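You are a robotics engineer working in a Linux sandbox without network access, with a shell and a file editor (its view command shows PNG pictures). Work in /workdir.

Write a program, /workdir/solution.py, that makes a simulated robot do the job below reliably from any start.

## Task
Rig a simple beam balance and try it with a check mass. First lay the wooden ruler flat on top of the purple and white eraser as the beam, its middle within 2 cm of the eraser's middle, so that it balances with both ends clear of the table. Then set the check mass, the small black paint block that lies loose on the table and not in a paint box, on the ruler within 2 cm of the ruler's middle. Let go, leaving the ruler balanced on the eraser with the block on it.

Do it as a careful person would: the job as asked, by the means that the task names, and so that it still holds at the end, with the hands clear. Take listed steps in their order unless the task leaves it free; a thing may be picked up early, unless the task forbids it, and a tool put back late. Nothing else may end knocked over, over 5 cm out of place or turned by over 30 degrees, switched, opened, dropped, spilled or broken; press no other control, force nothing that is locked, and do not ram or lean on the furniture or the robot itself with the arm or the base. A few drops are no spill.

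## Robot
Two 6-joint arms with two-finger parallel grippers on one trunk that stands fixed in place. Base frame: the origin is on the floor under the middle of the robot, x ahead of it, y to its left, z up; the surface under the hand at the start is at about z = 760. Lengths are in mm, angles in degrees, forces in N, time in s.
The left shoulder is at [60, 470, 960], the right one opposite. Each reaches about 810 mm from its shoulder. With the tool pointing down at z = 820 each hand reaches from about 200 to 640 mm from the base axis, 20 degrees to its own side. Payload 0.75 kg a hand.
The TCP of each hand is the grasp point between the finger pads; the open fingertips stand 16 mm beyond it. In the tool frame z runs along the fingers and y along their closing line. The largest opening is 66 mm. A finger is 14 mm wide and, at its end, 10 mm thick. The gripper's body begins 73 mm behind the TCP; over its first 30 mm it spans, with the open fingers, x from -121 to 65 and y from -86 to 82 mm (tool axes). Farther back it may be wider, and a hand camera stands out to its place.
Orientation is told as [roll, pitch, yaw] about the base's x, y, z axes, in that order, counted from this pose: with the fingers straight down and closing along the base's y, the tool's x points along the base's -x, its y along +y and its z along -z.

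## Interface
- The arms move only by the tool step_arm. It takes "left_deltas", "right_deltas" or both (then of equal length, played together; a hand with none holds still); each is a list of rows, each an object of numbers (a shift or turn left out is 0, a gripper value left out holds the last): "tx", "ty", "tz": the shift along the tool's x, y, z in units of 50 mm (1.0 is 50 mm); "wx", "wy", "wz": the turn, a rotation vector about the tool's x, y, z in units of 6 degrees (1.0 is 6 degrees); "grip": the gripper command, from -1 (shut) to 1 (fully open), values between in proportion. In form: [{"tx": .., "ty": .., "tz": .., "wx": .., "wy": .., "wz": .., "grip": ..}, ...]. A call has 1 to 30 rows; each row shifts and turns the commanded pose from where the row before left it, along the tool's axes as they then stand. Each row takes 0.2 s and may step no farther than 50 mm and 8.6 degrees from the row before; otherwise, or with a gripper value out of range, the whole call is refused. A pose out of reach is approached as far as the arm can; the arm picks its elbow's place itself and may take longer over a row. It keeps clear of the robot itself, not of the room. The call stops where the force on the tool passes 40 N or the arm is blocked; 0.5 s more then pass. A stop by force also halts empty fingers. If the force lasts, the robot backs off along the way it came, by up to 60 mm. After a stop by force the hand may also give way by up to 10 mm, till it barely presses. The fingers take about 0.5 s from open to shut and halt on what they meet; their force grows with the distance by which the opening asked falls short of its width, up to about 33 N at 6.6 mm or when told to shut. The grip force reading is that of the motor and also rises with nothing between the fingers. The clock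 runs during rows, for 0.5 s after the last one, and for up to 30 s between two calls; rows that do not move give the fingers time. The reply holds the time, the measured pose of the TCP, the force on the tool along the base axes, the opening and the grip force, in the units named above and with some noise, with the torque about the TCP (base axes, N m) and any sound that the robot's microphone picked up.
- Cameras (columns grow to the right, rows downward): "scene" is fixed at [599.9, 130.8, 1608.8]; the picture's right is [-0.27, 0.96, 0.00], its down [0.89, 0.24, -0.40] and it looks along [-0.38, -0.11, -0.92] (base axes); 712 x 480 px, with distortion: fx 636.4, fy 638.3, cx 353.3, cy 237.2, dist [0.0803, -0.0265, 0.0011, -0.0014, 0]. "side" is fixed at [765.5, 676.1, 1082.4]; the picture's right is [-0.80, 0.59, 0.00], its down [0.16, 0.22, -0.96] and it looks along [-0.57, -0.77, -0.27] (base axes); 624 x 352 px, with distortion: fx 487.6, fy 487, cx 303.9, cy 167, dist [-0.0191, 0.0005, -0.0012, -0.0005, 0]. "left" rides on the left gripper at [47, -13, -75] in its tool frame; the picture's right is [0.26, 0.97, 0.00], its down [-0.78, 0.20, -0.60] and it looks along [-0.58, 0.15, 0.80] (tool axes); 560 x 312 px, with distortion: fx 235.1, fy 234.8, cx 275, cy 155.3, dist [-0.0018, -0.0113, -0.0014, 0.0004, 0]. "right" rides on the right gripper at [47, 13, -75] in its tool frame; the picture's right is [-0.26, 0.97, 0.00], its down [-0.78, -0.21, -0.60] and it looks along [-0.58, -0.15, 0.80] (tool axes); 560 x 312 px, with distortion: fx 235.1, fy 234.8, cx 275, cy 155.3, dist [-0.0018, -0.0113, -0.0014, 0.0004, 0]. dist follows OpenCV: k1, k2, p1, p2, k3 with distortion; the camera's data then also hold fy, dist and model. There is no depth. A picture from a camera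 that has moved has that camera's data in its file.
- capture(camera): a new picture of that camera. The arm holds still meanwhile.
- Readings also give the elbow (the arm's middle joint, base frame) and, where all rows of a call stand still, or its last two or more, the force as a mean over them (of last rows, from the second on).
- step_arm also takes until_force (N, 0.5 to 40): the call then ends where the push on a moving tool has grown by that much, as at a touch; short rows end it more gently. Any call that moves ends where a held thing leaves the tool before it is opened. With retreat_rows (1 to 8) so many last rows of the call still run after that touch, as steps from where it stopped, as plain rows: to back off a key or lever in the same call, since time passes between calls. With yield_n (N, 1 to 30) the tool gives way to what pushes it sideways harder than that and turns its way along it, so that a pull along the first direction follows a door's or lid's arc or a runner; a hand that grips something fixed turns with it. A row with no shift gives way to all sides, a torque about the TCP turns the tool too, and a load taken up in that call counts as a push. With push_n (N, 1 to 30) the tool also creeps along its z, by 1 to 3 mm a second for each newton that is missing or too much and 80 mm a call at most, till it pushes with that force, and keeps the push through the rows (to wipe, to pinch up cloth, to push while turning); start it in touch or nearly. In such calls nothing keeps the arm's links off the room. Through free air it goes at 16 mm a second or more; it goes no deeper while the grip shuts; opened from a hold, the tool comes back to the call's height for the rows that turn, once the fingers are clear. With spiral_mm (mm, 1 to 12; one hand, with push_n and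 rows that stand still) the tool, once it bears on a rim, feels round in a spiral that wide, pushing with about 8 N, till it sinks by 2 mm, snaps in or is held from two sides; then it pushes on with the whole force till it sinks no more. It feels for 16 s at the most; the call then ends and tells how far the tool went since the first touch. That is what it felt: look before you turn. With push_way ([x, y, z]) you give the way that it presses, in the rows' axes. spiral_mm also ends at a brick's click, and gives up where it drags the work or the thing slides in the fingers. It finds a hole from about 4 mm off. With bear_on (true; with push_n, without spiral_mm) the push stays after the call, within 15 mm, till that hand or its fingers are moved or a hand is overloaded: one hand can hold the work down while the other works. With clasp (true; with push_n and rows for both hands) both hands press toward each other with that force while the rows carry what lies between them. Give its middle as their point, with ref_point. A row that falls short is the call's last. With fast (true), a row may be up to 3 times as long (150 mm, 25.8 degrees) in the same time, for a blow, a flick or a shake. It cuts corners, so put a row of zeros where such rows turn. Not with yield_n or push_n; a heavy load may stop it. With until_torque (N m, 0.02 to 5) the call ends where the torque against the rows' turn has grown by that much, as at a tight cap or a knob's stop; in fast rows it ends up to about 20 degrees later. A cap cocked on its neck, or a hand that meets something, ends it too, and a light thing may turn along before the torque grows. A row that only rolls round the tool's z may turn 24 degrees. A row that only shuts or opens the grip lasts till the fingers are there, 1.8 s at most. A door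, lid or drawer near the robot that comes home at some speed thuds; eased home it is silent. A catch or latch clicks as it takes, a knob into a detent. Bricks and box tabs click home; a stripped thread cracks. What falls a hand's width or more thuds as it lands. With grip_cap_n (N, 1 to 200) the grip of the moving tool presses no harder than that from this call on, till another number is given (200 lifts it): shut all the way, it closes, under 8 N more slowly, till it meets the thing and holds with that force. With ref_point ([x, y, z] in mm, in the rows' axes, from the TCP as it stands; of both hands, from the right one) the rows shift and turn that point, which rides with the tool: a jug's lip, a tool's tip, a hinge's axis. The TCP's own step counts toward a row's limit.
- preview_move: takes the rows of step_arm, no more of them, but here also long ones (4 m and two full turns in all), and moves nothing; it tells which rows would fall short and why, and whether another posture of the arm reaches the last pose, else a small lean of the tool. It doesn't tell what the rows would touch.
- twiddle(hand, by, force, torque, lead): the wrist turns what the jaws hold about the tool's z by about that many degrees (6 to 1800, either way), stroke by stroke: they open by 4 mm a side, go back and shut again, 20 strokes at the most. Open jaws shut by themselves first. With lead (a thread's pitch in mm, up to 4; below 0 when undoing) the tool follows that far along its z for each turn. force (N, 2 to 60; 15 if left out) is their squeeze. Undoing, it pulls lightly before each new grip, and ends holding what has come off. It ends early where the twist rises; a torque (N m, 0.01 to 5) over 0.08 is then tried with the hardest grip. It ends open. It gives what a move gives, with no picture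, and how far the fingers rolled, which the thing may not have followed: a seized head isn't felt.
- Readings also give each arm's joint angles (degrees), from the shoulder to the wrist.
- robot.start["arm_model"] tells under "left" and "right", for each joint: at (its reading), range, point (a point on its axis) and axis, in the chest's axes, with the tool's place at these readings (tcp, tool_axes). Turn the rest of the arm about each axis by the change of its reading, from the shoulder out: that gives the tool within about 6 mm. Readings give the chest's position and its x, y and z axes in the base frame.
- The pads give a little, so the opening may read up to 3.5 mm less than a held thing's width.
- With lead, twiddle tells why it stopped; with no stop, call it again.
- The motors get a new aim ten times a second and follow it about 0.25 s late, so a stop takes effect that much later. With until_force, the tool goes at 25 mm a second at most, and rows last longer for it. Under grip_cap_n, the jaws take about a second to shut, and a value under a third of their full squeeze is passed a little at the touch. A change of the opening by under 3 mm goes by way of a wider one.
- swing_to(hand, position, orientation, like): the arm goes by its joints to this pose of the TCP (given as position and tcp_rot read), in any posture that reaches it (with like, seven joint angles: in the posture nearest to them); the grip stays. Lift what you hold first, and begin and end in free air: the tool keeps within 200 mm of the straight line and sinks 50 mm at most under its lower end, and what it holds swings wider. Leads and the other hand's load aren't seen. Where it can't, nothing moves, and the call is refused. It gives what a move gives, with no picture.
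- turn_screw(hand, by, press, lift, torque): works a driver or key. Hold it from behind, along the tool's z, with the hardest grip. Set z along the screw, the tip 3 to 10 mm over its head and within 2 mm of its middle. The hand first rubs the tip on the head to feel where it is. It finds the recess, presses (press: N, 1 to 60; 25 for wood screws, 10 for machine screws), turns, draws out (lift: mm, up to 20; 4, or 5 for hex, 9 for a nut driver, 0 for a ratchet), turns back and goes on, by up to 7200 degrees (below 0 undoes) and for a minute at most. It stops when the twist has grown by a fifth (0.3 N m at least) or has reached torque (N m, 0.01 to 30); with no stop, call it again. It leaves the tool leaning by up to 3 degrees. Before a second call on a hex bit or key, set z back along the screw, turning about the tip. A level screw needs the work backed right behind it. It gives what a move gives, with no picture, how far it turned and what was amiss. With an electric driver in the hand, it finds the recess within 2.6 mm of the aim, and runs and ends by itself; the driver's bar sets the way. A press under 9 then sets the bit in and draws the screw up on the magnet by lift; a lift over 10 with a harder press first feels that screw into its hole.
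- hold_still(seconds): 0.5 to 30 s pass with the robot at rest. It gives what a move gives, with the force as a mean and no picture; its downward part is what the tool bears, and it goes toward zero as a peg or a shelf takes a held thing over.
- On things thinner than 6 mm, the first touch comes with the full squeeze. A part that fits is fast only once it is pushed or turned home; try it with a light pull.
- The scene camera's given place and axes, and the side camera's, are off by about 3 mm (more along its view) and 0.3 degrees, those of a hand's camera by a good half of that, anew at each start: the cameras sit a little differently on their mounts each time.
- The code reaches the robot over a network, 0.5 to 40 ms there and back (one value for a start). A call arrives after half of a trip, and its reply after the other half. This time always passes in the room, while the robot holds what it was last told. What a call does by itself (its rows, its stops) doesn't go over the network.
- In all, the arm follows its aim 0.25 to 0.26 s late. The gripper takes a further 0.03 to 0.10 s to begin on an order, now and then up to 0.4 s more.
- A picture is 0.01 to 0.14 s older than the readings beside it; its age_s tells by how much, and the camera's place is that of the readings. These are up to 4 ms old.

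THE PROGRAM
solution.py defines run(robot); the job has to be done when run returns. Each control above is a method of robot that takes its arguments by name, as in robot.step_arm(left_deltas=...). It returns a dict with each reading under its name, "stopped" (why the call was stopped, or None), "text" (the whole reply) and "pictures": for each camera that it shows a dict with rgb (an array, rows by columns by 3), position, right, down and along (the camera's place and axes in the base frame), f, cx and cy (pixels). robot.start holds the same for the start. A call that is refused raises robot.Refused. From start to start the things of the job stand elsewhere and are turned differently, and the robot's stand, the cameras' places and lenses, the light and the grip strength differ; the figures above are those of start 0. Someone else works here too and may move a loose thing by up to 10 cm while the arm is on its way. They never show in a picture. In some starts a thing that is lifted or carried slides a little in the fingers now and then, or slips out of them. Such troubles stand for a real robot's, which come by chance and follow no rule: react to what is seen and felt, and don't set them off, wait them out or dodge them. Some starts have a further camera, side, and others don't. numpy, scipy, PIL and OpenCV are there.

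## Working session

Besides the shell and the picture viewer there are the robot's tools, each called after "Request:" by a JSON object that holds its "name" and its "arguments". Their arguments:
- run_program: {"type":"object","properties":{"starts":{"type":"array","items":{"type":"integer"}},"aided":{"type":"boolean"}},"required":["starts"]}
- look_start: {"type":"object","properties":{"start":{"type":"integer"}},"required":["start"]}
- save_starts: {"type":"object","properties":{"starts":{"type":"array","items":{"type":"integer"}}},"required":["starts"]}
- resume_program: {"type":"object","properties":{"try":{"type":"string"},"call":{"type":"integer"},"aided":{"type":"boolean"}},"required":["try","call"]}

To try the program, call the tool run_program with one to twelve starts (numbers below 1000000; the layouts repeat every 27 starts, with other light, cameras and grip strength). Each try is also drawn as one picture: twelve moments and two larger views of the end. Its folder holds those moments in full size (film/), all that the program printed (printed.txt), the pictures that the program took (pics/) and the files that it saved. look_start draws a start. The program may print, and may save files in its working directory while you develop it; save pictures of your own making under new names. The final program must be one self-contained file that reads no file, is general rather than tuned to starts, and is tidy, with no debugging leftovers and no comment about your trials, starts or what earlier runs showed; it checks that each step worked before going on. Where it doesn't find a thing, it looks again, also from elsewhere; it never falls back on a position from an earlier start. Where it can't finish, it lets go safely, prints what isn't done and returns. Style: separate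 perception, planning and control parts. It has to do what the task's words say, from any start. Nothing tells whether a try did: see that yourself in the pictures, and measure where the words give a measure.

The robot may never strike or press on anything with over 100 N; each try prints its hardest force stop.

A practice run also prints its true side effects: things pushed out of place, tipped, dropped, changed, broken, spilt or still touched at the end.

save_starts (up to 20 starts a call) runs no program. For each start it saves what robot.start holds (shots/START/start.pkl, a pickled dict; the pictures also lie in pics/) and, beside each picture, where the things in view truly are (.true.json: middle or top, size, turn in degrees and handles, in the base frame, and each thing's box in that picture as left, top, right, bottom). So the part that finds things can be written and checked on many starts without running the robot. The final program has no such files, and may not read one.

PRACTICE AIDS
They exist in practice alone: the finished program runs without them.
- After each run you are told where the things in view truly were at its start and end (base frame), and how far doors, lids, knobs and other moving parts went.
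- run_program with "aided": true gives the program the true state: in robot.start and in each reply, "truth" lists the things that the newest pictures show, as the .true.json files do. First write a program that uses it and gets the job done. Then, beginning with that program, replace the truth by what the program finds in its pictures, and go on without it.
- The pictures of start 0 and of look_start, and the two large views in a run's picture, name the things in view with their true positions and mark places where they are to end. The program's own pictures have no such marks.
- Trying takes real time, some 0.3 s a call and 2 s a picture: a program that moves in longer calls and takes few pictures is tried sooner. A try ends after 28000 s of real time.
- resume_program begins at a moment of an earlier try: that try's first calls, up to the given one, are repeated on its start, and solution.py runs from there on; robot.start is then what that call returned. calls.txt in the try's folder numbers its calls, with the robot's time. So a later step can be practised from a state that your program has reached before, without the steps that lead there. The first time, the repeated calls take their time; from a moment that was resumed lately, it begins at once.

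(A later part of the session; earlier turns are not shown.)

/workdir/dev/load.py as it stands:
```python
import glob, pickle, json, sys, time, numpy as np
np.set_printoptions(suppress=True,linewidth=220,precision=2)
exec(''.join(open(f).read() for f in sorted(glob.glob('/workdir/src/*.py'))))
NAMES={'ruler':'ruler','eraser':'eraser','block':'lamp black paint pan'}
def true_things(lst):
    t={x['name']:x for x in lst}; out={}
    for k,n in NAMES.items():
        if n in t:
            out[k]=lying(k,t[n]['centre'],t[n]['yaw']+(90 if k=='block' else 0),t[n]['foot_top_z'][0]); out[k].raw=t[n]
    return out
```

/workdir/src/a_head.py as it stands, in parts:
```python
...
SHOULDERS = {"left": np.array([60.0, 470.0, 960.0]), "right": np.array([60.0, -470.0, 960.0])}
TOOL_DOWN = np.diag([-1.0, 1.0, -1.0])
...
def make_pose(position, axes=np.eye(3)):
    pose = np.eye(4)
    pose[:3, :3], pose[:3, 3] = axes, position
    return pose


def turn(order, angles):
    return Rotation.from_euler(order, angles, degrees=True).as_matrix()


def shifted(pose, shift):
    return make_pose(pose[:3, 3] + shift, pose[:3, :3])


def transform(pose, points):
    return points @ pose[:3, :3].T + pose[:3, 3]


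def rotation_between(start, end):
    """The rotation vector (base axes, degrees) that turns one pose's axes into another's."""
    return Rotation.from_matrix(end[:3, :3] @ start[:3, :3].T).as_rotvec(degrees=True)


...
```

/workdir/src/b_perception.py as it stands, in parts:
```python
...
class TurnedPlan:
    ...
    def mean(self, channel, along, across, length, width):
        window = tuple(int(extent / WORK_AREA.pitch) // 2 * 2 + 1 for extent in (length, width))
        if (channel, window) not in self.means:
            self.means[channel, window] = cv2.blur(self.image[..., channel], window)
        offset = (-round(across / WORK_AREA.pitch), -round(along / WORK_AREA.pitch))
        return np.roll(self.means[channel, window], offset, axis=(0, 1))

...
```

```bash
cd /workdir && cat > dev/t_joint.py <<'EOF'
import sys; sys.path.insert(0,'/workdir/dev')
from load import *
def fk(model,q):
    T=np.eye(4); cols=[]
    for a,p,d in zip(model['axis'],model['point'],np.array(q)-model['at']):
        a=np.array(a);p=np.array(p)
        cols.append((T[:3,:3]@a,transform(T,p)))
        R=Rotation.from_rotvec(a*d,degrees=True).as_matrix()
        T=T@make_pose(p-R@p,R)
    tool=T@make_pose(model['tcp'],np.array(model['tool_axes']).T)
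    J=np.array([np.r_[np.radians(np.cross(a,tool[:3,3]-p)),a] for a,p in cols]).T
    return shifted(tool,[0,0,960]),np.delete(J,2,1)
if __name__=='__main__':
  for run in sys.argv[1:]:
    model,start,log=pickle.load(open(f'/workdir/runs/{run}/log.pkl','rb'))
    prev=None
    for e in log:
        h=e['hand'];r=e['reply'];q=np.array(r[h+'_joint angles'])
        T,J=fk(model[h],q)
        tcp=make_pose(r[h+'_position'],turn('xyz',r[h+'_tcp_rot'])@TOOL_DOWN)
        d=np.r_[e['cmd'][:3,3]-tcp[:3,3],rotation_between(tcp,e['cmd'])]
        lag=np.linalg.solve(J,d)
        W=np.r_[r[h+'_ft_force'],r[h+'_torque']]
        tau=J.T@np.r_[W[:3]/1000*57.3,W[3:]]
        dq=np.delete(q-prev,2) if prev is not None else np.zeros(6); prev=q
        print(h[0],e['tag'][:4].ljust(4),'dq',dq,'lag',lag,'tau',tau,'z',round(d[2],1), 'fkerr %.1f'%np.linalg.norm(T[:3,3]-tcp[:3,3]))
EOF
python3 dev/t_joint.py 005_start22 | head -70
```

```text
l far  dq [0. 0. 0. 0. 0. 0.] lag [-0.06  0.42 -0.13 -0.14 -0.34  0.68] tau [ 0.06  2.57  6.77 -0.15  4.79 -0.07] z -3.2 fkerr 0.4
l stil dq [ 0.   0.  -0.1  0.   0.   0. ] lag [-0.05  0.32  0.09 -0.14 -0.46  0.69] tau [ 0.47  1.92  5.77 -0.01  4.24 -0.09] z -3.4 fkerr 0.1
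l z    dq [ 0.   0.1  0.   0.  -0.2  0. ] lag [-0.01  0.35  0.23 -0.19 -0.5   0.74] tau [ 0.12  0.26  3.61 -0.11  3.29 -0.05] z -4.4 fkerr 0.2
l z    dq [ 0.   0.   0.   0.  -0.4  0.2] lag [-0.04  0.54  0.22 -0.11 -0.27  0.48] tau [ 0.53 -1.88 -0.37  0.13  0.74 -0.06] z -6.1 fkerr 0.4
l z    dq [ 0.   0.4  0.   0.  -0.1  0. ] lag [-0.    0.28  0.44 -0.14 -0.54  0.44] tau [ 0.63 -0.68  1.53  0.16  1.9  -0.05] z -4.8 fkerr 0.4
l z    dq [-0.1  0.   0.1  0.  -0.4  0. ] lag [ 0.04  0.42  0.56 -0.2  -0.45  0.5 ] tau [ 0.13 -3.11 -2.76  0.01 -0.67 -0.06] z -6.7 fkerr 0.6
l z    dq [ 0.   0.   0.3  0.  -0.5  0. ] lag [ 0.04  0.49  0.41 -0.16 -0.28  0.49] tau [ 0.19 -3.6  -3.43  0.01 -1.01 -0.01] z -6.6 fkerr 0.3
l z    dq [ 0.   0.3  0.   0.  -0.2  0. ] lag [ 0.09  0.43  0.34 -0.2  -0.24  0.55] tau [ 0.78 -2.26 -1.4   0.21  0.09 -0.04] z -5.7 fkerr 0.6
l z    dq [ 0.   0.2  0.1  0.  -0.1  0. ] lag [ 0.1   0.4   0.52 -0.2  -0.39  0.56] tau [-0.56 -2.16 -1.41 -0.24  0.05 -0.02] z -6.3 fkerr 0.8
l z    dq [ 0.   0.1  0.   0.  -0.2  0. ] lag [ 0.09  0.44  0.59 -0.2  -0.49  0.45] tau [-0.32 -2.77 -1.66 -0.17  0.11 -0.03] z -7.0 fkerr 0.3
l z    dq [0.  0.  0.  0.  0.  0.1] lag [ 0.06  0.19  0.59 -0.15 -0.38  0.41] tau [ 0.2  -1.38 -0.45 -0.03  0.31 -0.08] z -4.7 fkerr 0.1
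l z    dq [0. 0. 0. 0. 0. 0.] lag [ 0.06  0.07  0.39 -0.15 -0.06  0.41] tau [-0.03 -0.62  0.65 -0.05  0.66 -0.01] z -2.6 fkerr 0.3
l z    dq [0.  0.  0.  0.  0.3 0. ] lag [ 0.03 -0.06  0.22 -0.15  0.02  0.38] tau [ 0.16  1.12  2.27  0.02  1.16 -0.03] z -0.5 fkerr 0.4
l z    dq [0.  0.  0.  0.  0.2 0. ] lag [ 0.03 -0.25  0.17 -0.14  0.04  0.37] tau [-0.38  2.36  4.25 -0.19  2.31 -0.05] z 1.5 fkerr 0.4
l z    dq [ 0.   0.1 -0.1  0.   0.4  0. ] lag [ 0.07 -0.38  0.02 -0.18 -0.    0.43] tau [-0.1   2.49  3.84 -0.07  1.89 -0.04] z 3.4 fkerr 0.3
l z    dq [0.  0.  0.  0.  0.2 0. ] lag [ 0.07 -0.55 -0.02 -0.17 -0.01  0.42] tau [-0.15  2.63  3.79 -0.06  1.85 -0.04] z 5.2 fkerr 0.5
l z    dq [ 0.   0.  -0.3  0.   0.5  0. ] lag [ 0.08 -0.69  0.14 -0.17 -0.26  0.43] tau [-0.15  3.42  5.58 -0.13  2.96 -0.03] z 5.7 fkerr 0.5
l z    dq [ 0.   0.  -0.1  0.   0.2  0. ] lag [ 0.08 -0.78 -0.04 -0.17  0.01  0.43] tau [-0.12  3.3   4.06 -0.08  1.69 -0.03] z 7.4 fkerr 0.4
l z    dq [0.  0.  0.  0.  0.2 0. ] lag [ 0.06 -0.91 -0.13 -0.16  0.    0.41] tau [ 0.2   3.57  4.32  0.07  1.79 -0.01] z 9.0 fkerr 0.7
l z    dq [ 0.   0.  -0.2  0.   0.4  0. ] lag [ 0.05 -1.08 -0.08 -0.15 -0.1   0.39] tau [ 0.03  4.09  4.64 -0.02  1.81  0.01] z 10.3 fkerr 0.4
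l z    dq [ 0.  -0.1  0.   0.   0.1  0. ] lag [ 0.04 -1.16 -0.27 -0.15  0.17  0.39] tau [-0.03  2.94  1.42  0.   -0.4   0.03] z 12.0 fkerr 0.3
l z    dq [ 0.   0.  -0.1  0.   0.3  0. ] lag [ 0.06 -1.33 -0.21 -0.19 -0.02  0.41] tau [ 0.07  4.09  4.19 -0.03  1.43 -0.04] z 13.3 fkerr 0.2
l z    dq [ 0.   0.  -0.6  0.   0.7  0. ] lag [ 0.07 -1.45  0.21 -0.19 -0.33  0.41] tau [-0.29  4.61  4.52 -0.16  1.46 -0.05] z 12.3 fkerr 0.3
l z    dq [0. 0. 0. 0. 0. 0.] lag [ 0.07 -1.59  0.15 -0.19 -0.13  0.41] tau [ 0.23  2.78  1.06  0.05 -0.67 -0.01] z 13.9 fkerr 0.6
l z    dq [ 0.   0.  -0.1  0.   0.   0. ] lag [ 0.07 -1.38  0.17 -0.15 -0.28  0.4 ] tau [-0.06  1.45 -0.22 -0.03 -0.89 -0.01] z 11.8 fkerr 0.1
l z    dq [ 0.  -0.1  0.1  0.  -0.3  0. ] lag [ 0.07 -1.21  0.31 -0.15 -0.36  0.41] tau [ 0.06 -1.39 -5.07 -0.07 -3.49 -0.05] z 9.6 fkerr 0.3
l z    dq [ 0.   0.   0.   0.  -0.2  0. ] lag [ 0.06 -1.04  0.41 -0.16 -0.4   0.41] tau [ 0.04 -1.78 -5.64  0.01 -3.78 -0.04] z 7.6 fkerr 0.3
l z    dq [ 0.   0.   0.   0.  -0.1  0. ] lag [ 0.06 -0.89  0.52 -0.12 -0.57  0.38] tau [ 0.22 -0.33 -1.45  0.01 -0.85 -0.04] z 5.6 fkerr 0.4
l z    dq [ 0.   0.   0.1  0.  -0.2  0. ] lag [ 0.08 -0.75  0.67 -0.12 -0.64  0.41] tau [-0.49 -1.43 -3.74 -0.24 -2.35 -0.06] z 3.6 fkerr 0.5
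l z    dq [ 0.   0.   0.1  0.  -0.5  0. ] lag [ 0.09 -0.63  0.74 -0.18 -0.48  0.44] tau [-0.21 -3.16 -5.18 -0.12 -2.75 -0.05] z 2.1 fkerr 0.4
l z    dq [ 0.   0.   0.3  0.  -0.4  0. ] lag [ 0.09 -0.46  0.63 -0.23 -0.4   0.46] tau [-0.09 -3.12 -4.91 -0.03 -2.52 -0.01] z 1.1 fkerr 0.8
l z    dq [ 0.   0.   0.1  0.  -0.2  0. ] lag [ 0.07 -0.28  0.61 -0.18 -0.47  0.43] tau [ 0.26 -3.17 -4.65  0.09 -2.29  0.02] z -0.5 fkerr 0.9
l z    dq [ 0.   0.   0.1  0.  -0.3  0. ] lag [ 0.1  -0.18  0.65 -0.23 -0.48  0.47] tau [ 0.31 -2.56 -3.94  0.06 -1.94 -0.06] z -1.6 fkerr 0.5
l z    dq [ 0.   0.   0.   0.  -0.1  0. ] lag [ 0.08 -0.06  0.8  -0.19 -0.65  0.43] tau [-0.01 -2.91 -3.32 -0.05 -1.26 -0.01] z -3.4 fkerr 0.3
l z    dq [ 0.   0.   0.1  0.  -0.3  0. ] lag [ 0.08  0.1   0.82 -0.19 -0.61  0.44] tau [ 0.06 -2.34 -2.13  0.   -0.49 -0.05] z -5.0 fkerr 0.4
l z    dq [ 0.   0.   0.2  0.  -0.4  0. ] lag [ 0.06  0.17  0.82 -0.15 -0.59  0.4 ] tau [ 0.44 -3.   -3.25  0.13 -1.14  0.03] z -5.7 fkerr 0.3
l rand dq [-0.8  0.   0.1  1.5  0.6 -0.7] lag [-0.16 -1.36  0.72 -0.05  0.23  0.02] tau [ 0.5  -1.57 -5.43  0.13 -4.23 -0.01] z 9.0 fkerr 0.1
l rand dq [ 0.8  0.   0.1 -1.6  0.7  1.2] lag [ 0.15 -1.5   0.92 -0.32 -0.13  0.58] tau [-0.27 -0.91 -4.87 -0.03 -4.01 -0.04] z 9.3 fkerr 0.7
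l rand dq [ 0.3  0.  -0.1  0.   0.   0.1] lag [ 0.23 -0.43  0.14 -0.39 -0.14  0.15] tau [-0.41  0.77  1.26 -0.04  0.81  0.03] z 3.3 fkerr 0.2
l rand dq [-0.2  0.  -0.4  1.1  0.7  0.3] lag [-0.07 -0.54  0.09 -0.04 -0.06  0.26] tau [ 0.47  3.73  5.91 -0.01  3.12 -0.05] z 4.6 fkerr 0.5
l rand dq [ 1.5 -0.1  0.3 -0.7 -1.   1. ] lag [ 0.05 -1.13  1.23  0.04 -0.62  0.15] tau [-0.29 -2.55 -5.42  0.01 -3.21 -0.01] z 4.3 fkerr 0.2
l rand dq [-1.5  3.4 -7.5 -1.   5.3 -0.6] lag [-0.05  0.55 -0.35 -0.42  0.11 -0.01] tau [0.13 3.26 7.46 0.21 5.04 0.03] z -3.4 fkerr 0.4
l rand dq [ 1.  -1.4  5.5 -0.3 -4.8 -0.2] lag [ 0.13 -2.33  1.33 -0.17 -0.62 -0.01] tau [-0.29 -1.57 -6.78  0.01 -4.95  0.02] z 15.1 fkerr 0.3
l rand dq [-0.6 -0.1  0.1  0.8  0.2 -0.7] lag [-0.03 -1.69  0.51 -0.03  0.16 -0.03] tau [ 0.21  0.62 -2.09  0.01 -2.37  0.02] z 13.2 fkerr 0.3
l rand dq [-1.3 -0.5  0.8  1.3  0.  -1.7] lag [-0.11 -2.49  1.66 -0.07 -0.56 -0.18] tau [ 0.25 -1.12 -6.62  0.06 -5.34 -0.01] z 14.8 fkerr 0.7
l rand dq [ 1.1 -0.1 -1.1 -2.   0.3  1.7] lag [ 0.13 -1.48  0.13 -0.16 -0.1   0.35] tau [-0.57  4.76  4.89 -0.07  1.78  0.01] z 13.2 fkerr 0.3
l rand dq [-0.6 -0.1  3.2  1.7 -2.8 -1.1] lag [-0.17 -1.96  0.72  0.   -0.19 -0.23] tau [-0.04 -1.55 -7.01 -0.07 -5.    0.  ] z 14.5 fkerr 0.7
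l rand dq [-0.1  0.  -0.4 -0.1  1.4  0. ] lag [-0.18 -0.56 -0.49 -0.17  0.29 -0.11] tau [0.01 3.88 5.51 0.12 2.68 0.07] z 7.6 fkerr 0.4
l rand dq [ 0.6 -1.1  0.6 -1.3  0.2  0. ] lag [ 0.25 -1.65  0.24 -0.44  0.39  0.29] tau [-0.58 -1.44 -6.73 -0.1  -5.33  0.01] z 14.0 fkerr 0.3
l rand dq [ 0.3  0.  -0.8 -0.5  0.1  0.4] lag [ 0.26 -1.52 -0.01 -0.39 -0.34  0.57] tau [-0.09  3.62  2.99  0.01  0.94  0.01] z 14.0 fkerr 0.5
l rand dq [-1.2  0.  -0.5  1.4  0.3  0.1] lag [ 0.02  0.06 -0.44 -0.12  0.01  0.32] tau [ 0.07  2.89  6.45 -0.11  3.94  0.  ] z 1.6 fkerr 0.5
l rand dq [-0.1  0.1 -1.3  0.8  1.2 -2.8] lag [ 0.07  0.24 -0.31 -0.31  0.06  0.21] tau [ 0.19  3.35  7.03 -0.13  4.27  0.03] z -0.8 fkerr 0.4
l rand dq [ 1.  -0.1  1.9 -1.7 -2.8  4.4] lag [ 0.22 -0.27  0.75 -0.32 -0.34  0.38] tau [-0.42 -2.67 -4.17 -0.06 -2.07  0.03] z -1.3 fkerr 0.4
l rand dq [ 0.  -0.7  0.8 -0.4  1.1 -2. ] lag [ 0.04 -1.39 -0.38 -0.15  0.64 -0.14] tau [ 0.16 -0.81 -6.58  0.07 -5.33  0.07] z 14.6 fkerr 0.3
l rand dq [-0.6  1.1 -3.   0.5  0.7  1.2] lag [-0.06  0.68 -0.72  0.03  0.33  0.29] tau [ 0.4   3.15  7.41  0.04  4.73 -0.08] z -2.7 fkerr 0.6
l rand dq [ 0.6 -0.1  2.2 -0.5 -1.5  0.7] lag [ 0.26 -0.96  0.33 -0.23 -0.05  0.4 ] tau [ 0.01 -1.28 -4.81  0.12 -3.44  0.04] z 7.3 fkerr 0.7
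l rand dq [-0.6  3.6 -6.4  2.4  4.5 -2.7] lag [-0.08  0.89 -0.98 -0.09  0.36 -0.04] tau [ 0.46  3.08  7.4  -0.03  5.04  0.03] z -3.5 fkerr 0.6
l rand dq [ 0.6 -4.1  8.9 -1.3 -5.8  2.2] lag [ 0.09 -1.86  0.79 -0.12 -0.43  0.26] tau [-0.79 -1.19 -6.69 -0.17 -4.81 -0.  ] z 13.1 fkerr 0.4
l rand dq [-0.1  0.  -0.5  0.2  0.6 -1.5] lag [-0.13 -1.59 -0.22 -0.05 -0.15 -0.06] tau [-0.09  2.72  0.72  0.05 -0.56  0.02] z 15.6 fkerr 0.3
l rand dq [ 0.5  0.9 -4.3 -1.1  3.1  1.8] lag [ 0.22  0.9  -0.98 -0.43  0.34  0.38] tau [-0.79  3.07  7.21 -0.14  4.59 -0.  ] z -3.5 fkerr 0.6
l rand dq [-0.5  0.   0.1  0.4 -0.1 -1.6] lag [-0.05 -0.12 -0.4   0.15  0.36 -0.16] tau [ 0.38 -2.49 -5.24  0.05 -3.14  0.03] z 3.1 fkerr 0.4
l rand dq [-0.2  0.   1.2  0.4 -2.5  1.8] lag [-0.11 -0.38  0.13  0.22 -0.04  0.35] tau [ 0.15 -2.78 -5.22  0.03 -2.97 -0.03] z 2.9 fkerr 0.4
l rand dq [ 0.3 -0.1  2.4  0.2 -0.5 -1. ] lag [ 0.02 -0.68  0.04  0.32  0.1  -0.22] tau [-0.45 -1.89 -5.68 -0.23 -3.66  0.  ] z 6.0 fkerr 0.3
l rand dq [-0.3  0.1 -3.   0.5  4.9 -0.2] lag [-0.12 -0.88 -0.84  0.2   0.39  0.03] tau [-0.19  4.28  4.4  -0.18  1.53 -0.02] z 12.2 fkerr 0.6
l rand dq [ 0.3 -0.1  1.4 -0.8 -2.9  0.4] lag [ 0.16 -1.52  0.3  -0.08 -0.29  0.35] tau [-0.14 -1.85 -7.25  0.09 -5.1  -0.03] z 12.5 fkerr 0.4
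l rand dq [-0.3 -1.7  3.7  1.2 -2.6  0.2] lag [-0.01 -1.52  0.33  0.08 -0.29  0.39] tau [ 0.03 -1.36 -6.86 -0.01 -4.81 -0.05] z 12.2 fkerr 0.4
l far  dq [  2.8 -23.9  46.8  -1.2 -23.3 -87.7] lag [-0.01 -0.97  0.25 -0.02  0.28 -0.09] tau [ 0.08  0.3  -3.8   0.14 -2.65  0.04] z 5.2 fkerr 0.6
l stil dq [ 0.  -0.1  0.  -0.1  0.   0. ] lag [-0.11 -0.95  0.23  0.1   0.22 -0.07] tau [-0.16  0.38 -3.5   0.06 -2.56  0.05] z 5.1 fkerr 0.3
l z    dq [0. 0. 0. 0. 0. 0.] lag [-0.1  -0.68  0.29  0.1  -0.1  -0.06] tau [-0.13 -0.33 -3.42  0.05 -1.86  0.06] z 3.2 fkerr 0.4
l z    dq [ 0.1  0.   0.1  0.  -0.1  0. ] lag [-0.07 -0.4   0.37  0.05 -0.33  0.  ] tau [ 0.06 -0.22 -2.02  0.13 -0.82  0.05] z 1.1 fkerr 0.8Traceback (most recent call last):
  File "/workdir/dev/t_joint.py", line 26, in <module>
    print(h[0],e['tag'][:4].ljust(4),'dq',dq,'lag',lag,'tau',tau,'z',round(d[2],1), 'fkerr %.1f'%np.linalg.norm(T[:3,3]-tcp[:3,3]))
    ~~~~~^^^^^^^^^^^^^^^^^^^^^^^^^^^^^^^^^^^^^^^^^^^^^^^^^^^^^^^^^^^^^^^^^^^^^^^^^^^^^^^^^^^^^^^^^^^^^^^^^^^^^^^^^^^^^^^^^^^^^^^^^^
BrokenPipeError: [Errno 32] Broken pipe
```

```bash
cd /workdir && cat > dev/t_joint2.py <<'EOF'
import sys; sys.path.insert(0,'/workdir/dev')
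from t_joint import *
for run in sys.argv[1:]:
    model,start,log=pickle.load(open(f'/workdir/runs/{run}/log.pkl','rb'))
    groups=[];
    for e in log:
        if e['tag']=='far': groups.append([])
        if e['tag']=='park': continue
        h=e['hand'];r=e['reply'];q=np.array(r[h+'_joint angles'])
        T,J=fk(model[h],q)
        tcp=make_pose(r[h+'_position'],turn('xyz',r[h+'_tcp_rot'])@TOOL_DOWN)
        d=np.r_[e['cmd'][:3,3]-tcp[:3,3],rotation_between(tcp,e['cmd'])]
        W=np.r_[r[h+'_ft_force'],r[h+'_torque']]
        groups[-1].append((d,np.linalg.solve(J,d),W,J.T@np.r_[W[:3]/1000*57.3,W[3:]],q,e['tag']))
    for g in groups:
        d,lag,W,tau,q=[np.array([x[i] for x in g]) for i in range(5)]
        print(run,'q',q.mean(0))
        A=np.c_[lag,np.ones(len(lag))]
        c,res,*_=np.linalg.lstsq(A,tau,rcond=None)
        print('tau ~ lag'); print(np.c_[c.T,np.sqrt(res/len(A)),tau.std(0)])
        A=np.c_[d,np.ones(len(lag))]
        c,res,*_=np.linalg.lstsq(A,W,rcond=None)
        print('W ~ d'); print(np.c_[c.T,np.sqrt(res/len(A)),W.std(0)])
EOF
python3 dev/t_joint2.py 005_start22
```

```text
005_start22 q [ 45.73  42.22   0.    65.11   0.22  73.26 115.34]
tau ~ lag
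[[ -2.08   0.09   0.12  -0.18   0.14   0.31   0.02   0.27   0.33]
 [ -8.6   -1.63  -5.05  -6.62  -1.81   1.82  -0.98   1.47   2.61]
 [-17.32   0.11  -7.93 -12.9   -4.05   3.48  -1.27   2.72   4.76]
 [ -0.36   0.01   0.05  -0.23   0.05  -0.04  -0.03   0.1    0.1 ]
 [-10.16   0.97  -4.51  -7.48  -3.27   1.72  -0.45   1.54   3.02]
 [  0.08  -0.    -0.01  -0.08   0.    -0.12   0.01   0.02   0.04]]
W ~ d
[[ -6.52   1.66   0.1  -24.45   6.39  -8.53   2.35   6.2   11.35]
 [  6.35  -2.07  -0.1   25.85  -7.57   8.44  -2.58   6.42  11.54]
 [ -1.26   0.57  -0.76  -7.23  -0.14  -2.19   1.51   1.48   3.79]
 [ -0.11   0.06  -0.11  -1.46  -0.12  -0.3    0.17   0.17   0.29]
 [ -0.14   0.03  -0.11  -1.23  -0.34  -0.42   0.13   0.18   0.28]
 [  0.01   0.     0.     0.04  -0.01  -0.13   0.01   0.02   0.04]]
005_start22 q [ 48.57  16.53   0.   116.55  -0.12  47.17  28.44]
tau ~ lag
[[-0.39  0.01 -0.18  0.53 -0.04  0.28 -0.05  0.25  0.27]
 [-1.81 -1.39 -3.5  -1.16 -0.62 -0.06 -0.1   0.45  1.83]
 [-3.93  0.91 -7.03 -3.18 -0.85 -0.7  -1.    1.23  3.05]
 [-0.43 -0.03 -0.02 -0.3  -0.06 -0.    0.01  0.08  0.09]
 [-1.36  1.14 -2.89 -1.18 -0.91 -0.32 -0.5   0.52  1.36]
 [-0.09 -0.01  0.02 -0.3  -0.02 -0.12  0.02  0.04  0.05]]
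W ~ d
[[-2.97  1.32  0.09 -8.21 -5.61  1.28  2.05  2.12  5.21]
 [ 3.06 -1.59 -0.09  9.93  5.35 -1.87 -2.19  2.51  5.72]
 [-0.43 -0.05 -1.12 -1.66 -0.47 -0.43 -0.65  0.89  5.29]
 [-0.11 -0.   -0.12 -0.82 -0.39  0.08  0.06  0.16  0.31]
 [-0.09  0.03 -0.11 -0.57 -0.6   0.06  0.08  0.14  0.29]
 [ 0.02  0.03 -0.    0.09 -0.16 -0.13  0.02  0.04  0.05]]
005_start22 q [39.35 32.01  0.   88.18 -4.17 40.88 12.07]
tau ~ lag
[[-1.6  -0.21  0.06 -0.24  0.13 -0.01 -0.13  0.32  0.41]
 [ 0.34 -1.84 -4.49 -2.09 -1.19 -1.9  -0.39  0.65  2.28]
 [ 1.38  0.33 -8.32 -4.37 -2.89 -4.27  0.4   1.45  3.65]
 [-0.28 -0.03 -0.13 -0.13 -0.05 -0.02 -0.04  0.08  0.1 ]
 [ 0.71  0.79 -4.08 -2.05 -1.99 -2.    0.37  0.7   1.92]
 [ 0.08  0.01  0.03 -0.04  0.   -0.03 -0.01  0.04  0.04]]
W ~ d
[[-4.24 -2.52  0.35 10.45 -5.32 -8.25 -1.51  3.42  8.54]
 [-3.16 -2.43  0.34  8.74 -4.06 -6.14 -1.61  2.64  6.92]
 [-0.53 -0.2  -0.74  2.7  -1.95 -1.27  1.21  0.84  4.33]
 [ 0.06  0.06  0.08 -0.65  0.53  0.1  -0.    0.12  0.22]
 [-0.1  -0.04 -0.09  0.69 -0.72 -0.32 -0.    0.16  0.27]
 [ 0.01  0.01  0.01 -0.03  0.08 -0.04  0.01  0.03  0.04]]
```

```bash
cd /workdir && cat > dev/t_joint3.py <<'EOF'
import sys; sys.path.insert(0,'/workdir/dev')
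from t_joint import *
np.set_printoptions(precision=1,linewidth=260,floatmode='fixed')
for run in sys.argv[1:]:
    model,start,log=pickle.load(open(f'/workdir/runs/{run}/log.pkl','rb'))
    groups=[];
    for e in log:
        if e['tag']=='far': groups.append([])
        if e['tag']!='z': continue
        h=e['hand'];r=e['reply']
        p=np.array(r[h+'_position']); rad=p[:2]-SHOULDERS[h][:2]; rad/=np.linalg.norm(rad)
        d=p-e['cmd'][:3,3]
        groups[-1].append((p[2],-d[2],d[:2]@rad,r[h+'_ft_force'][2]))
    for g in groups:
        g=np.array(g); g[:,0]-=g[0,0]
        print(run)
        for n,c in zip(('z','lag','rad','Fz'),g.T): print(n.ljust(4),' '.join('%5.1f'%v for v in c))
EOF
python3 dev/t_joint3.py 005_start22 005_start5
```

```text
005_start22
z      0.0  -0.3  -3.6  -3.7  -5.8  -8.7 -10.1 -11.4 -11.7 -11.8 -11.9 -11.9 -11.8 -11.6 -10.1  -9.8  -9.4  -8.7  -8.4  -7.7  -4.7  -4.3  -4.2  -4.0  -4.0  -4.0  -4.0  -4.5  -5.5  -5.9  -6.8  -7.0  -7.4  -8.7
lag   -4.4  -6.1  -4.8  -6.7  -6.6  -5.7  -6.3  -7.0  -4.7  -2.6  -0.5   1.5   3.4   5.2   5.7   7.4   9.0  10.3  12.0  13.3  12.3  13.9  11.8   9.6   7.6   5.6   3.6   2.1   1.1  -0.5  -1.6  -3.4  -5.0  -5.7
rad    0.0   1.1   0.8   2.0   2.0   1.7   2.0   2.1   2.0   1.9   1.1   0.5  -0.6  -1.2  -1.5  -1.6  -2.3  -2.8  -2.9  -3.6  -2.7  -2.5  -2.5  -1.8  -1.2  -1.0  -0.2   0.9   0.9   0.9   1.3   1.6   2.2   2.4
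Fz     3.0   4.5   3.5   5.6   6.2   4.7   4.5   5.7   3.0   1.6  -1.3  -2.4  -3.1  -3.3  -3.8  -4.9  -5.3  -6.3  -6.3  -6.7  -7.7  -6.3  -3.6  -0.3   0.2   0.2   0.8   3.7   3.8   4.1   3.3   4.6   4.3   4.9
005_start22
z      0.0   0.1  -0.1  -0.8  -0.9  -0.9  -1.6  -3.3  -3.5  -3.7  -3.8  -3.7  -3.6  -3.5  -3.6  -2.3  -0.7   1.2   3.1   5.0   7.6   9.4   9.7  10.1  10.1  10.2  10.2  10.1  10.0   7.5   5.3   3.8   0.7   0.4
lag    3.2   1.1  -0.7  -2.0  -3.9  -5.9  -7.2  -7.5  -5.3  -3.1  -1.0   0.9   2.8   4.7   6.8   7.5   7.9   8.0   8.1   8.2   7.6   7.8   5.5   3.1   1.1  -1.0  -3.0  -4.9  -6.8  -6.3  -6.1  -6.6  -5.5  -7.2
rad    0.1   0.5   1.5   1.5   2.2   3.2   3.4   3.8   3.6   2.8   1.7   0.6  -0.5  -1.1  -2.2  -3.3  -3.3  -3.8  -3.7  -4.1  -4.5  -4.4  -4.1  -3.8  -2.4  -1.3  -0.2   1.3   1.8   2.0   2.3   2.3   3.0   3.7
Fz    -2.4  -0.5   1.3   1.5   3.9   5.3   6.1   5.7   3.8   1.1  -1.3  -4.0  -5.0  -5.9  -7.7  -9.0  -8.7  -9.3  -9.6 -10.0  -9.1  -9.2  -6.4  -4.4  -0.7   1.7   2.8   4.1   6.0   5.5   5.3   5.1   6.2   5.9
005_start22
z      0.0  -1.0  -2.1  -3.2  -5.6  -7.9  -9.5 -11.3 -11.6 -12.1 -12.3 -12.7 -13.0 -13.3 -13.3 -13.4 -13.3 -13.3 -13.0 -11.9 -10.5  -9.7  -8.9  -8.5  -7.7  -7.3  -7.1  -6.9  -6.7  -7.1  -7.1  -7.2  -7.4  -7.5
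lag   -4.4  -5.4  -6.3  -7.2  -6.8  -6.5  -6.9  -7.1  -4.8  -2.3  -0.1   2.3   4.6   6.9   8.9  11.0  12.9  14.9  16.6  17.5  18.1  19.3  16.5  14.1  11.3   8.9   6.7   4.5   2.3   0.7  -1.3  -3.2  -5.0  -6.9
rad    0.5   1.3   2.1   2.9   2.9   3.3   3.4   3.5   3.3   2.5   2.2   0.8  -0.0  -1.4  -1.9  -2.8  -3.5  -4.3  -4.7  -4.8  -5.1  -4.7  -4.8  -3.7  -2.6  -1.5  -0.8  -0.2   0.5   0.8   1.4   2.2   2.7   3.2
Fz     3.7   3.8   5.2   5.6   5.4   5.3   6.0   5.3   2.3   1.6   0.4  -0.8  -1.1  -3.9  -5.1  -6.0  -7.3  -8.6  -8.2  -8.4  -8.9  -8.9  -7.6  -4.8  -2.1  -2.8  -1.2  -0.1   0.2   2.4   1.5   3.5   5.4   5.9
005_start5
z      0.0  -0.2  -1.3  -2.8  -4.8  -7.4  -8.7 -10.9 -11.1 -11.2 -11.1 -11.0 -10.8 -10.3 -10.2 -10.0  -9.7  -9.3  -8.7  -6.8  -3.9  -3.6  -3.4  -3.3  -3.2  -3.4  -3.9  -4.4  -4.7  -4.8  -5.8  -6.6  -8.0  -8.9
lag   -4.3  -6.1  -7.0  -7.5  -7.5  -6.9  -7.6  -7.4  -5.2  -3.1  -1.2   0.7   2.5   4.0   5.9   7.7   9.4  11.0  12.4  12.5  11.6  13.3  11.1   9.0   6.9   5.1   3.6   2.1   0.4  -1.5  -2.5  -3.7  -4.3  -5.4
rad   -0.8   0.8   1.1   1.4   1.4   1.1   1.6   1.4   1.3   1.1  -0.1  -0.3  -1.1  -1.5  -2.3  -2.3  -2.6  -3.3  -3.5  -3.3  -2.3  -2.7  -2.6  -2.2  -2.0  -1.3  -0.9  -0.4   0.5   0.9   1.8   1.3   1.1   2.0
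Fz     2.7   4.0   5.1   5.4   5.7   6.5   6.6   4.7   3.0   0.1  -1.4  -1.7  -1.3  -2.2  -4.0  -4.7  -4.8  -4.5  -5.8  -5.3  -6.2  -5.8  -2.5  -1.9  -0.7   1.8   1.7   2.1   2.9   2.5   4.6   4.5   3.8   5.2
005_start5
z      0.0  -1.3  -1.5  -2.2  -2.4  -2.6  -3.4  -4.1  -4.2  -4.3  -4.1  -4.1  -4.0  -3.8  -3.6  -2.1   0.1   2.1   4.0   6.8   8.5   9.9  10.1  10.1  10.1  10.1  10.1  10.1   9.2   7.1   5.3   4.0   2.1   0.1
lag    3.2   2.5   0.7  -0.6  -2.4  -4.2  -5.4  -6.7  -4.6  -2.5  -0.7   1.3   3.2   5.0   6.8   7.3   7.1   7.1   7.2   6.4   6.7   7.3   5.1   3.1   1.1  -0.9  -2.9  -4.9  -6.0  -5.9  -6.1  -6.8  -6.9  -6.9
rad   -0.2   0.2   0.7   1.0   1.9   2.2   2.2   2.5   2.4   1.4   0.0  -0.9  -1.9  -2.4  -3.3  -3.4  -4.1  -4.3  -4.5  -4.3  -4.7  -4.6  -4.3  -3.9  -2.6  -0.7  -0.1   1.7   2.5   2.3   3.4   2.9   3.0   2.3
Fz    -3.6  -1.5  -0.9   1.0   2.1   3.5   5.5   6.2   1.8  -0.6  -2.4  -4.0  -6.0  -7.5  -9.3  -8.9  -9.2  -9.0 -10.5  -9.7  -8.3  -9.4  -4.7  -3.0  -0.6   1.1   1.6   4.4   5.4   5.1   6.2   6.4   6.1   5.7
005_start5
z      0.0  -1.4  -3.6  -5.4  -6.8  -8.1 -11.2 -12.0 -12.2 -12.4 -13.1 -13.5 -13.5 -13.9 -13.8 -14.0 -13.6 -13.5 -12.9 -11.8 -10.3  -7.3  -6.8  -6.5  -6.0  -5.7  -5.5  -5.6  -5.5  -5.6  -5.9  -6.1  -6.6  -7.6
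lag   -4.8  -5.4  -5.2  -5.4  -6.0  -6.7  -5.6  -6.8  -4.6  -2.4   0.3   2.7   4.7   7.1   9.0  11.2  12.8  14.7  16.1  17.0  17.5  16.5  14.0  11.7   9.2   6.9   4.7   2.8   0.7  -1.2  -2.9  -4.7  -6.2  -7.2
rad    0.2   0.5   0.8   0.8   1.0   2.3   2.0   2.5   2.4   2.3   1.3   0.4  -0.8  -1.8  -2.0  -2.8  -2.5  -3.2  -4.3  -3.5  -3.5  -3.7  -3.6  -2.8  -2.0  -0.8  -0.2   0.1   0.7   1.1   1.5   2.2   2.4   1.9
Fz     5.1   4.4   3.4   3.9   4.4   5.1   5.0   5.1   1.3   2.7  -0.5  -1.4  -2.7  -2.9  -5.1  -4.1  -6.9  -6.4  -9.1  -8.0  -8.8  -8.4  -4.6  -4.1  -2.0  -1.0   0.5   0.2   1.6   2.2   4.2   4.1   5.2   5.2
```

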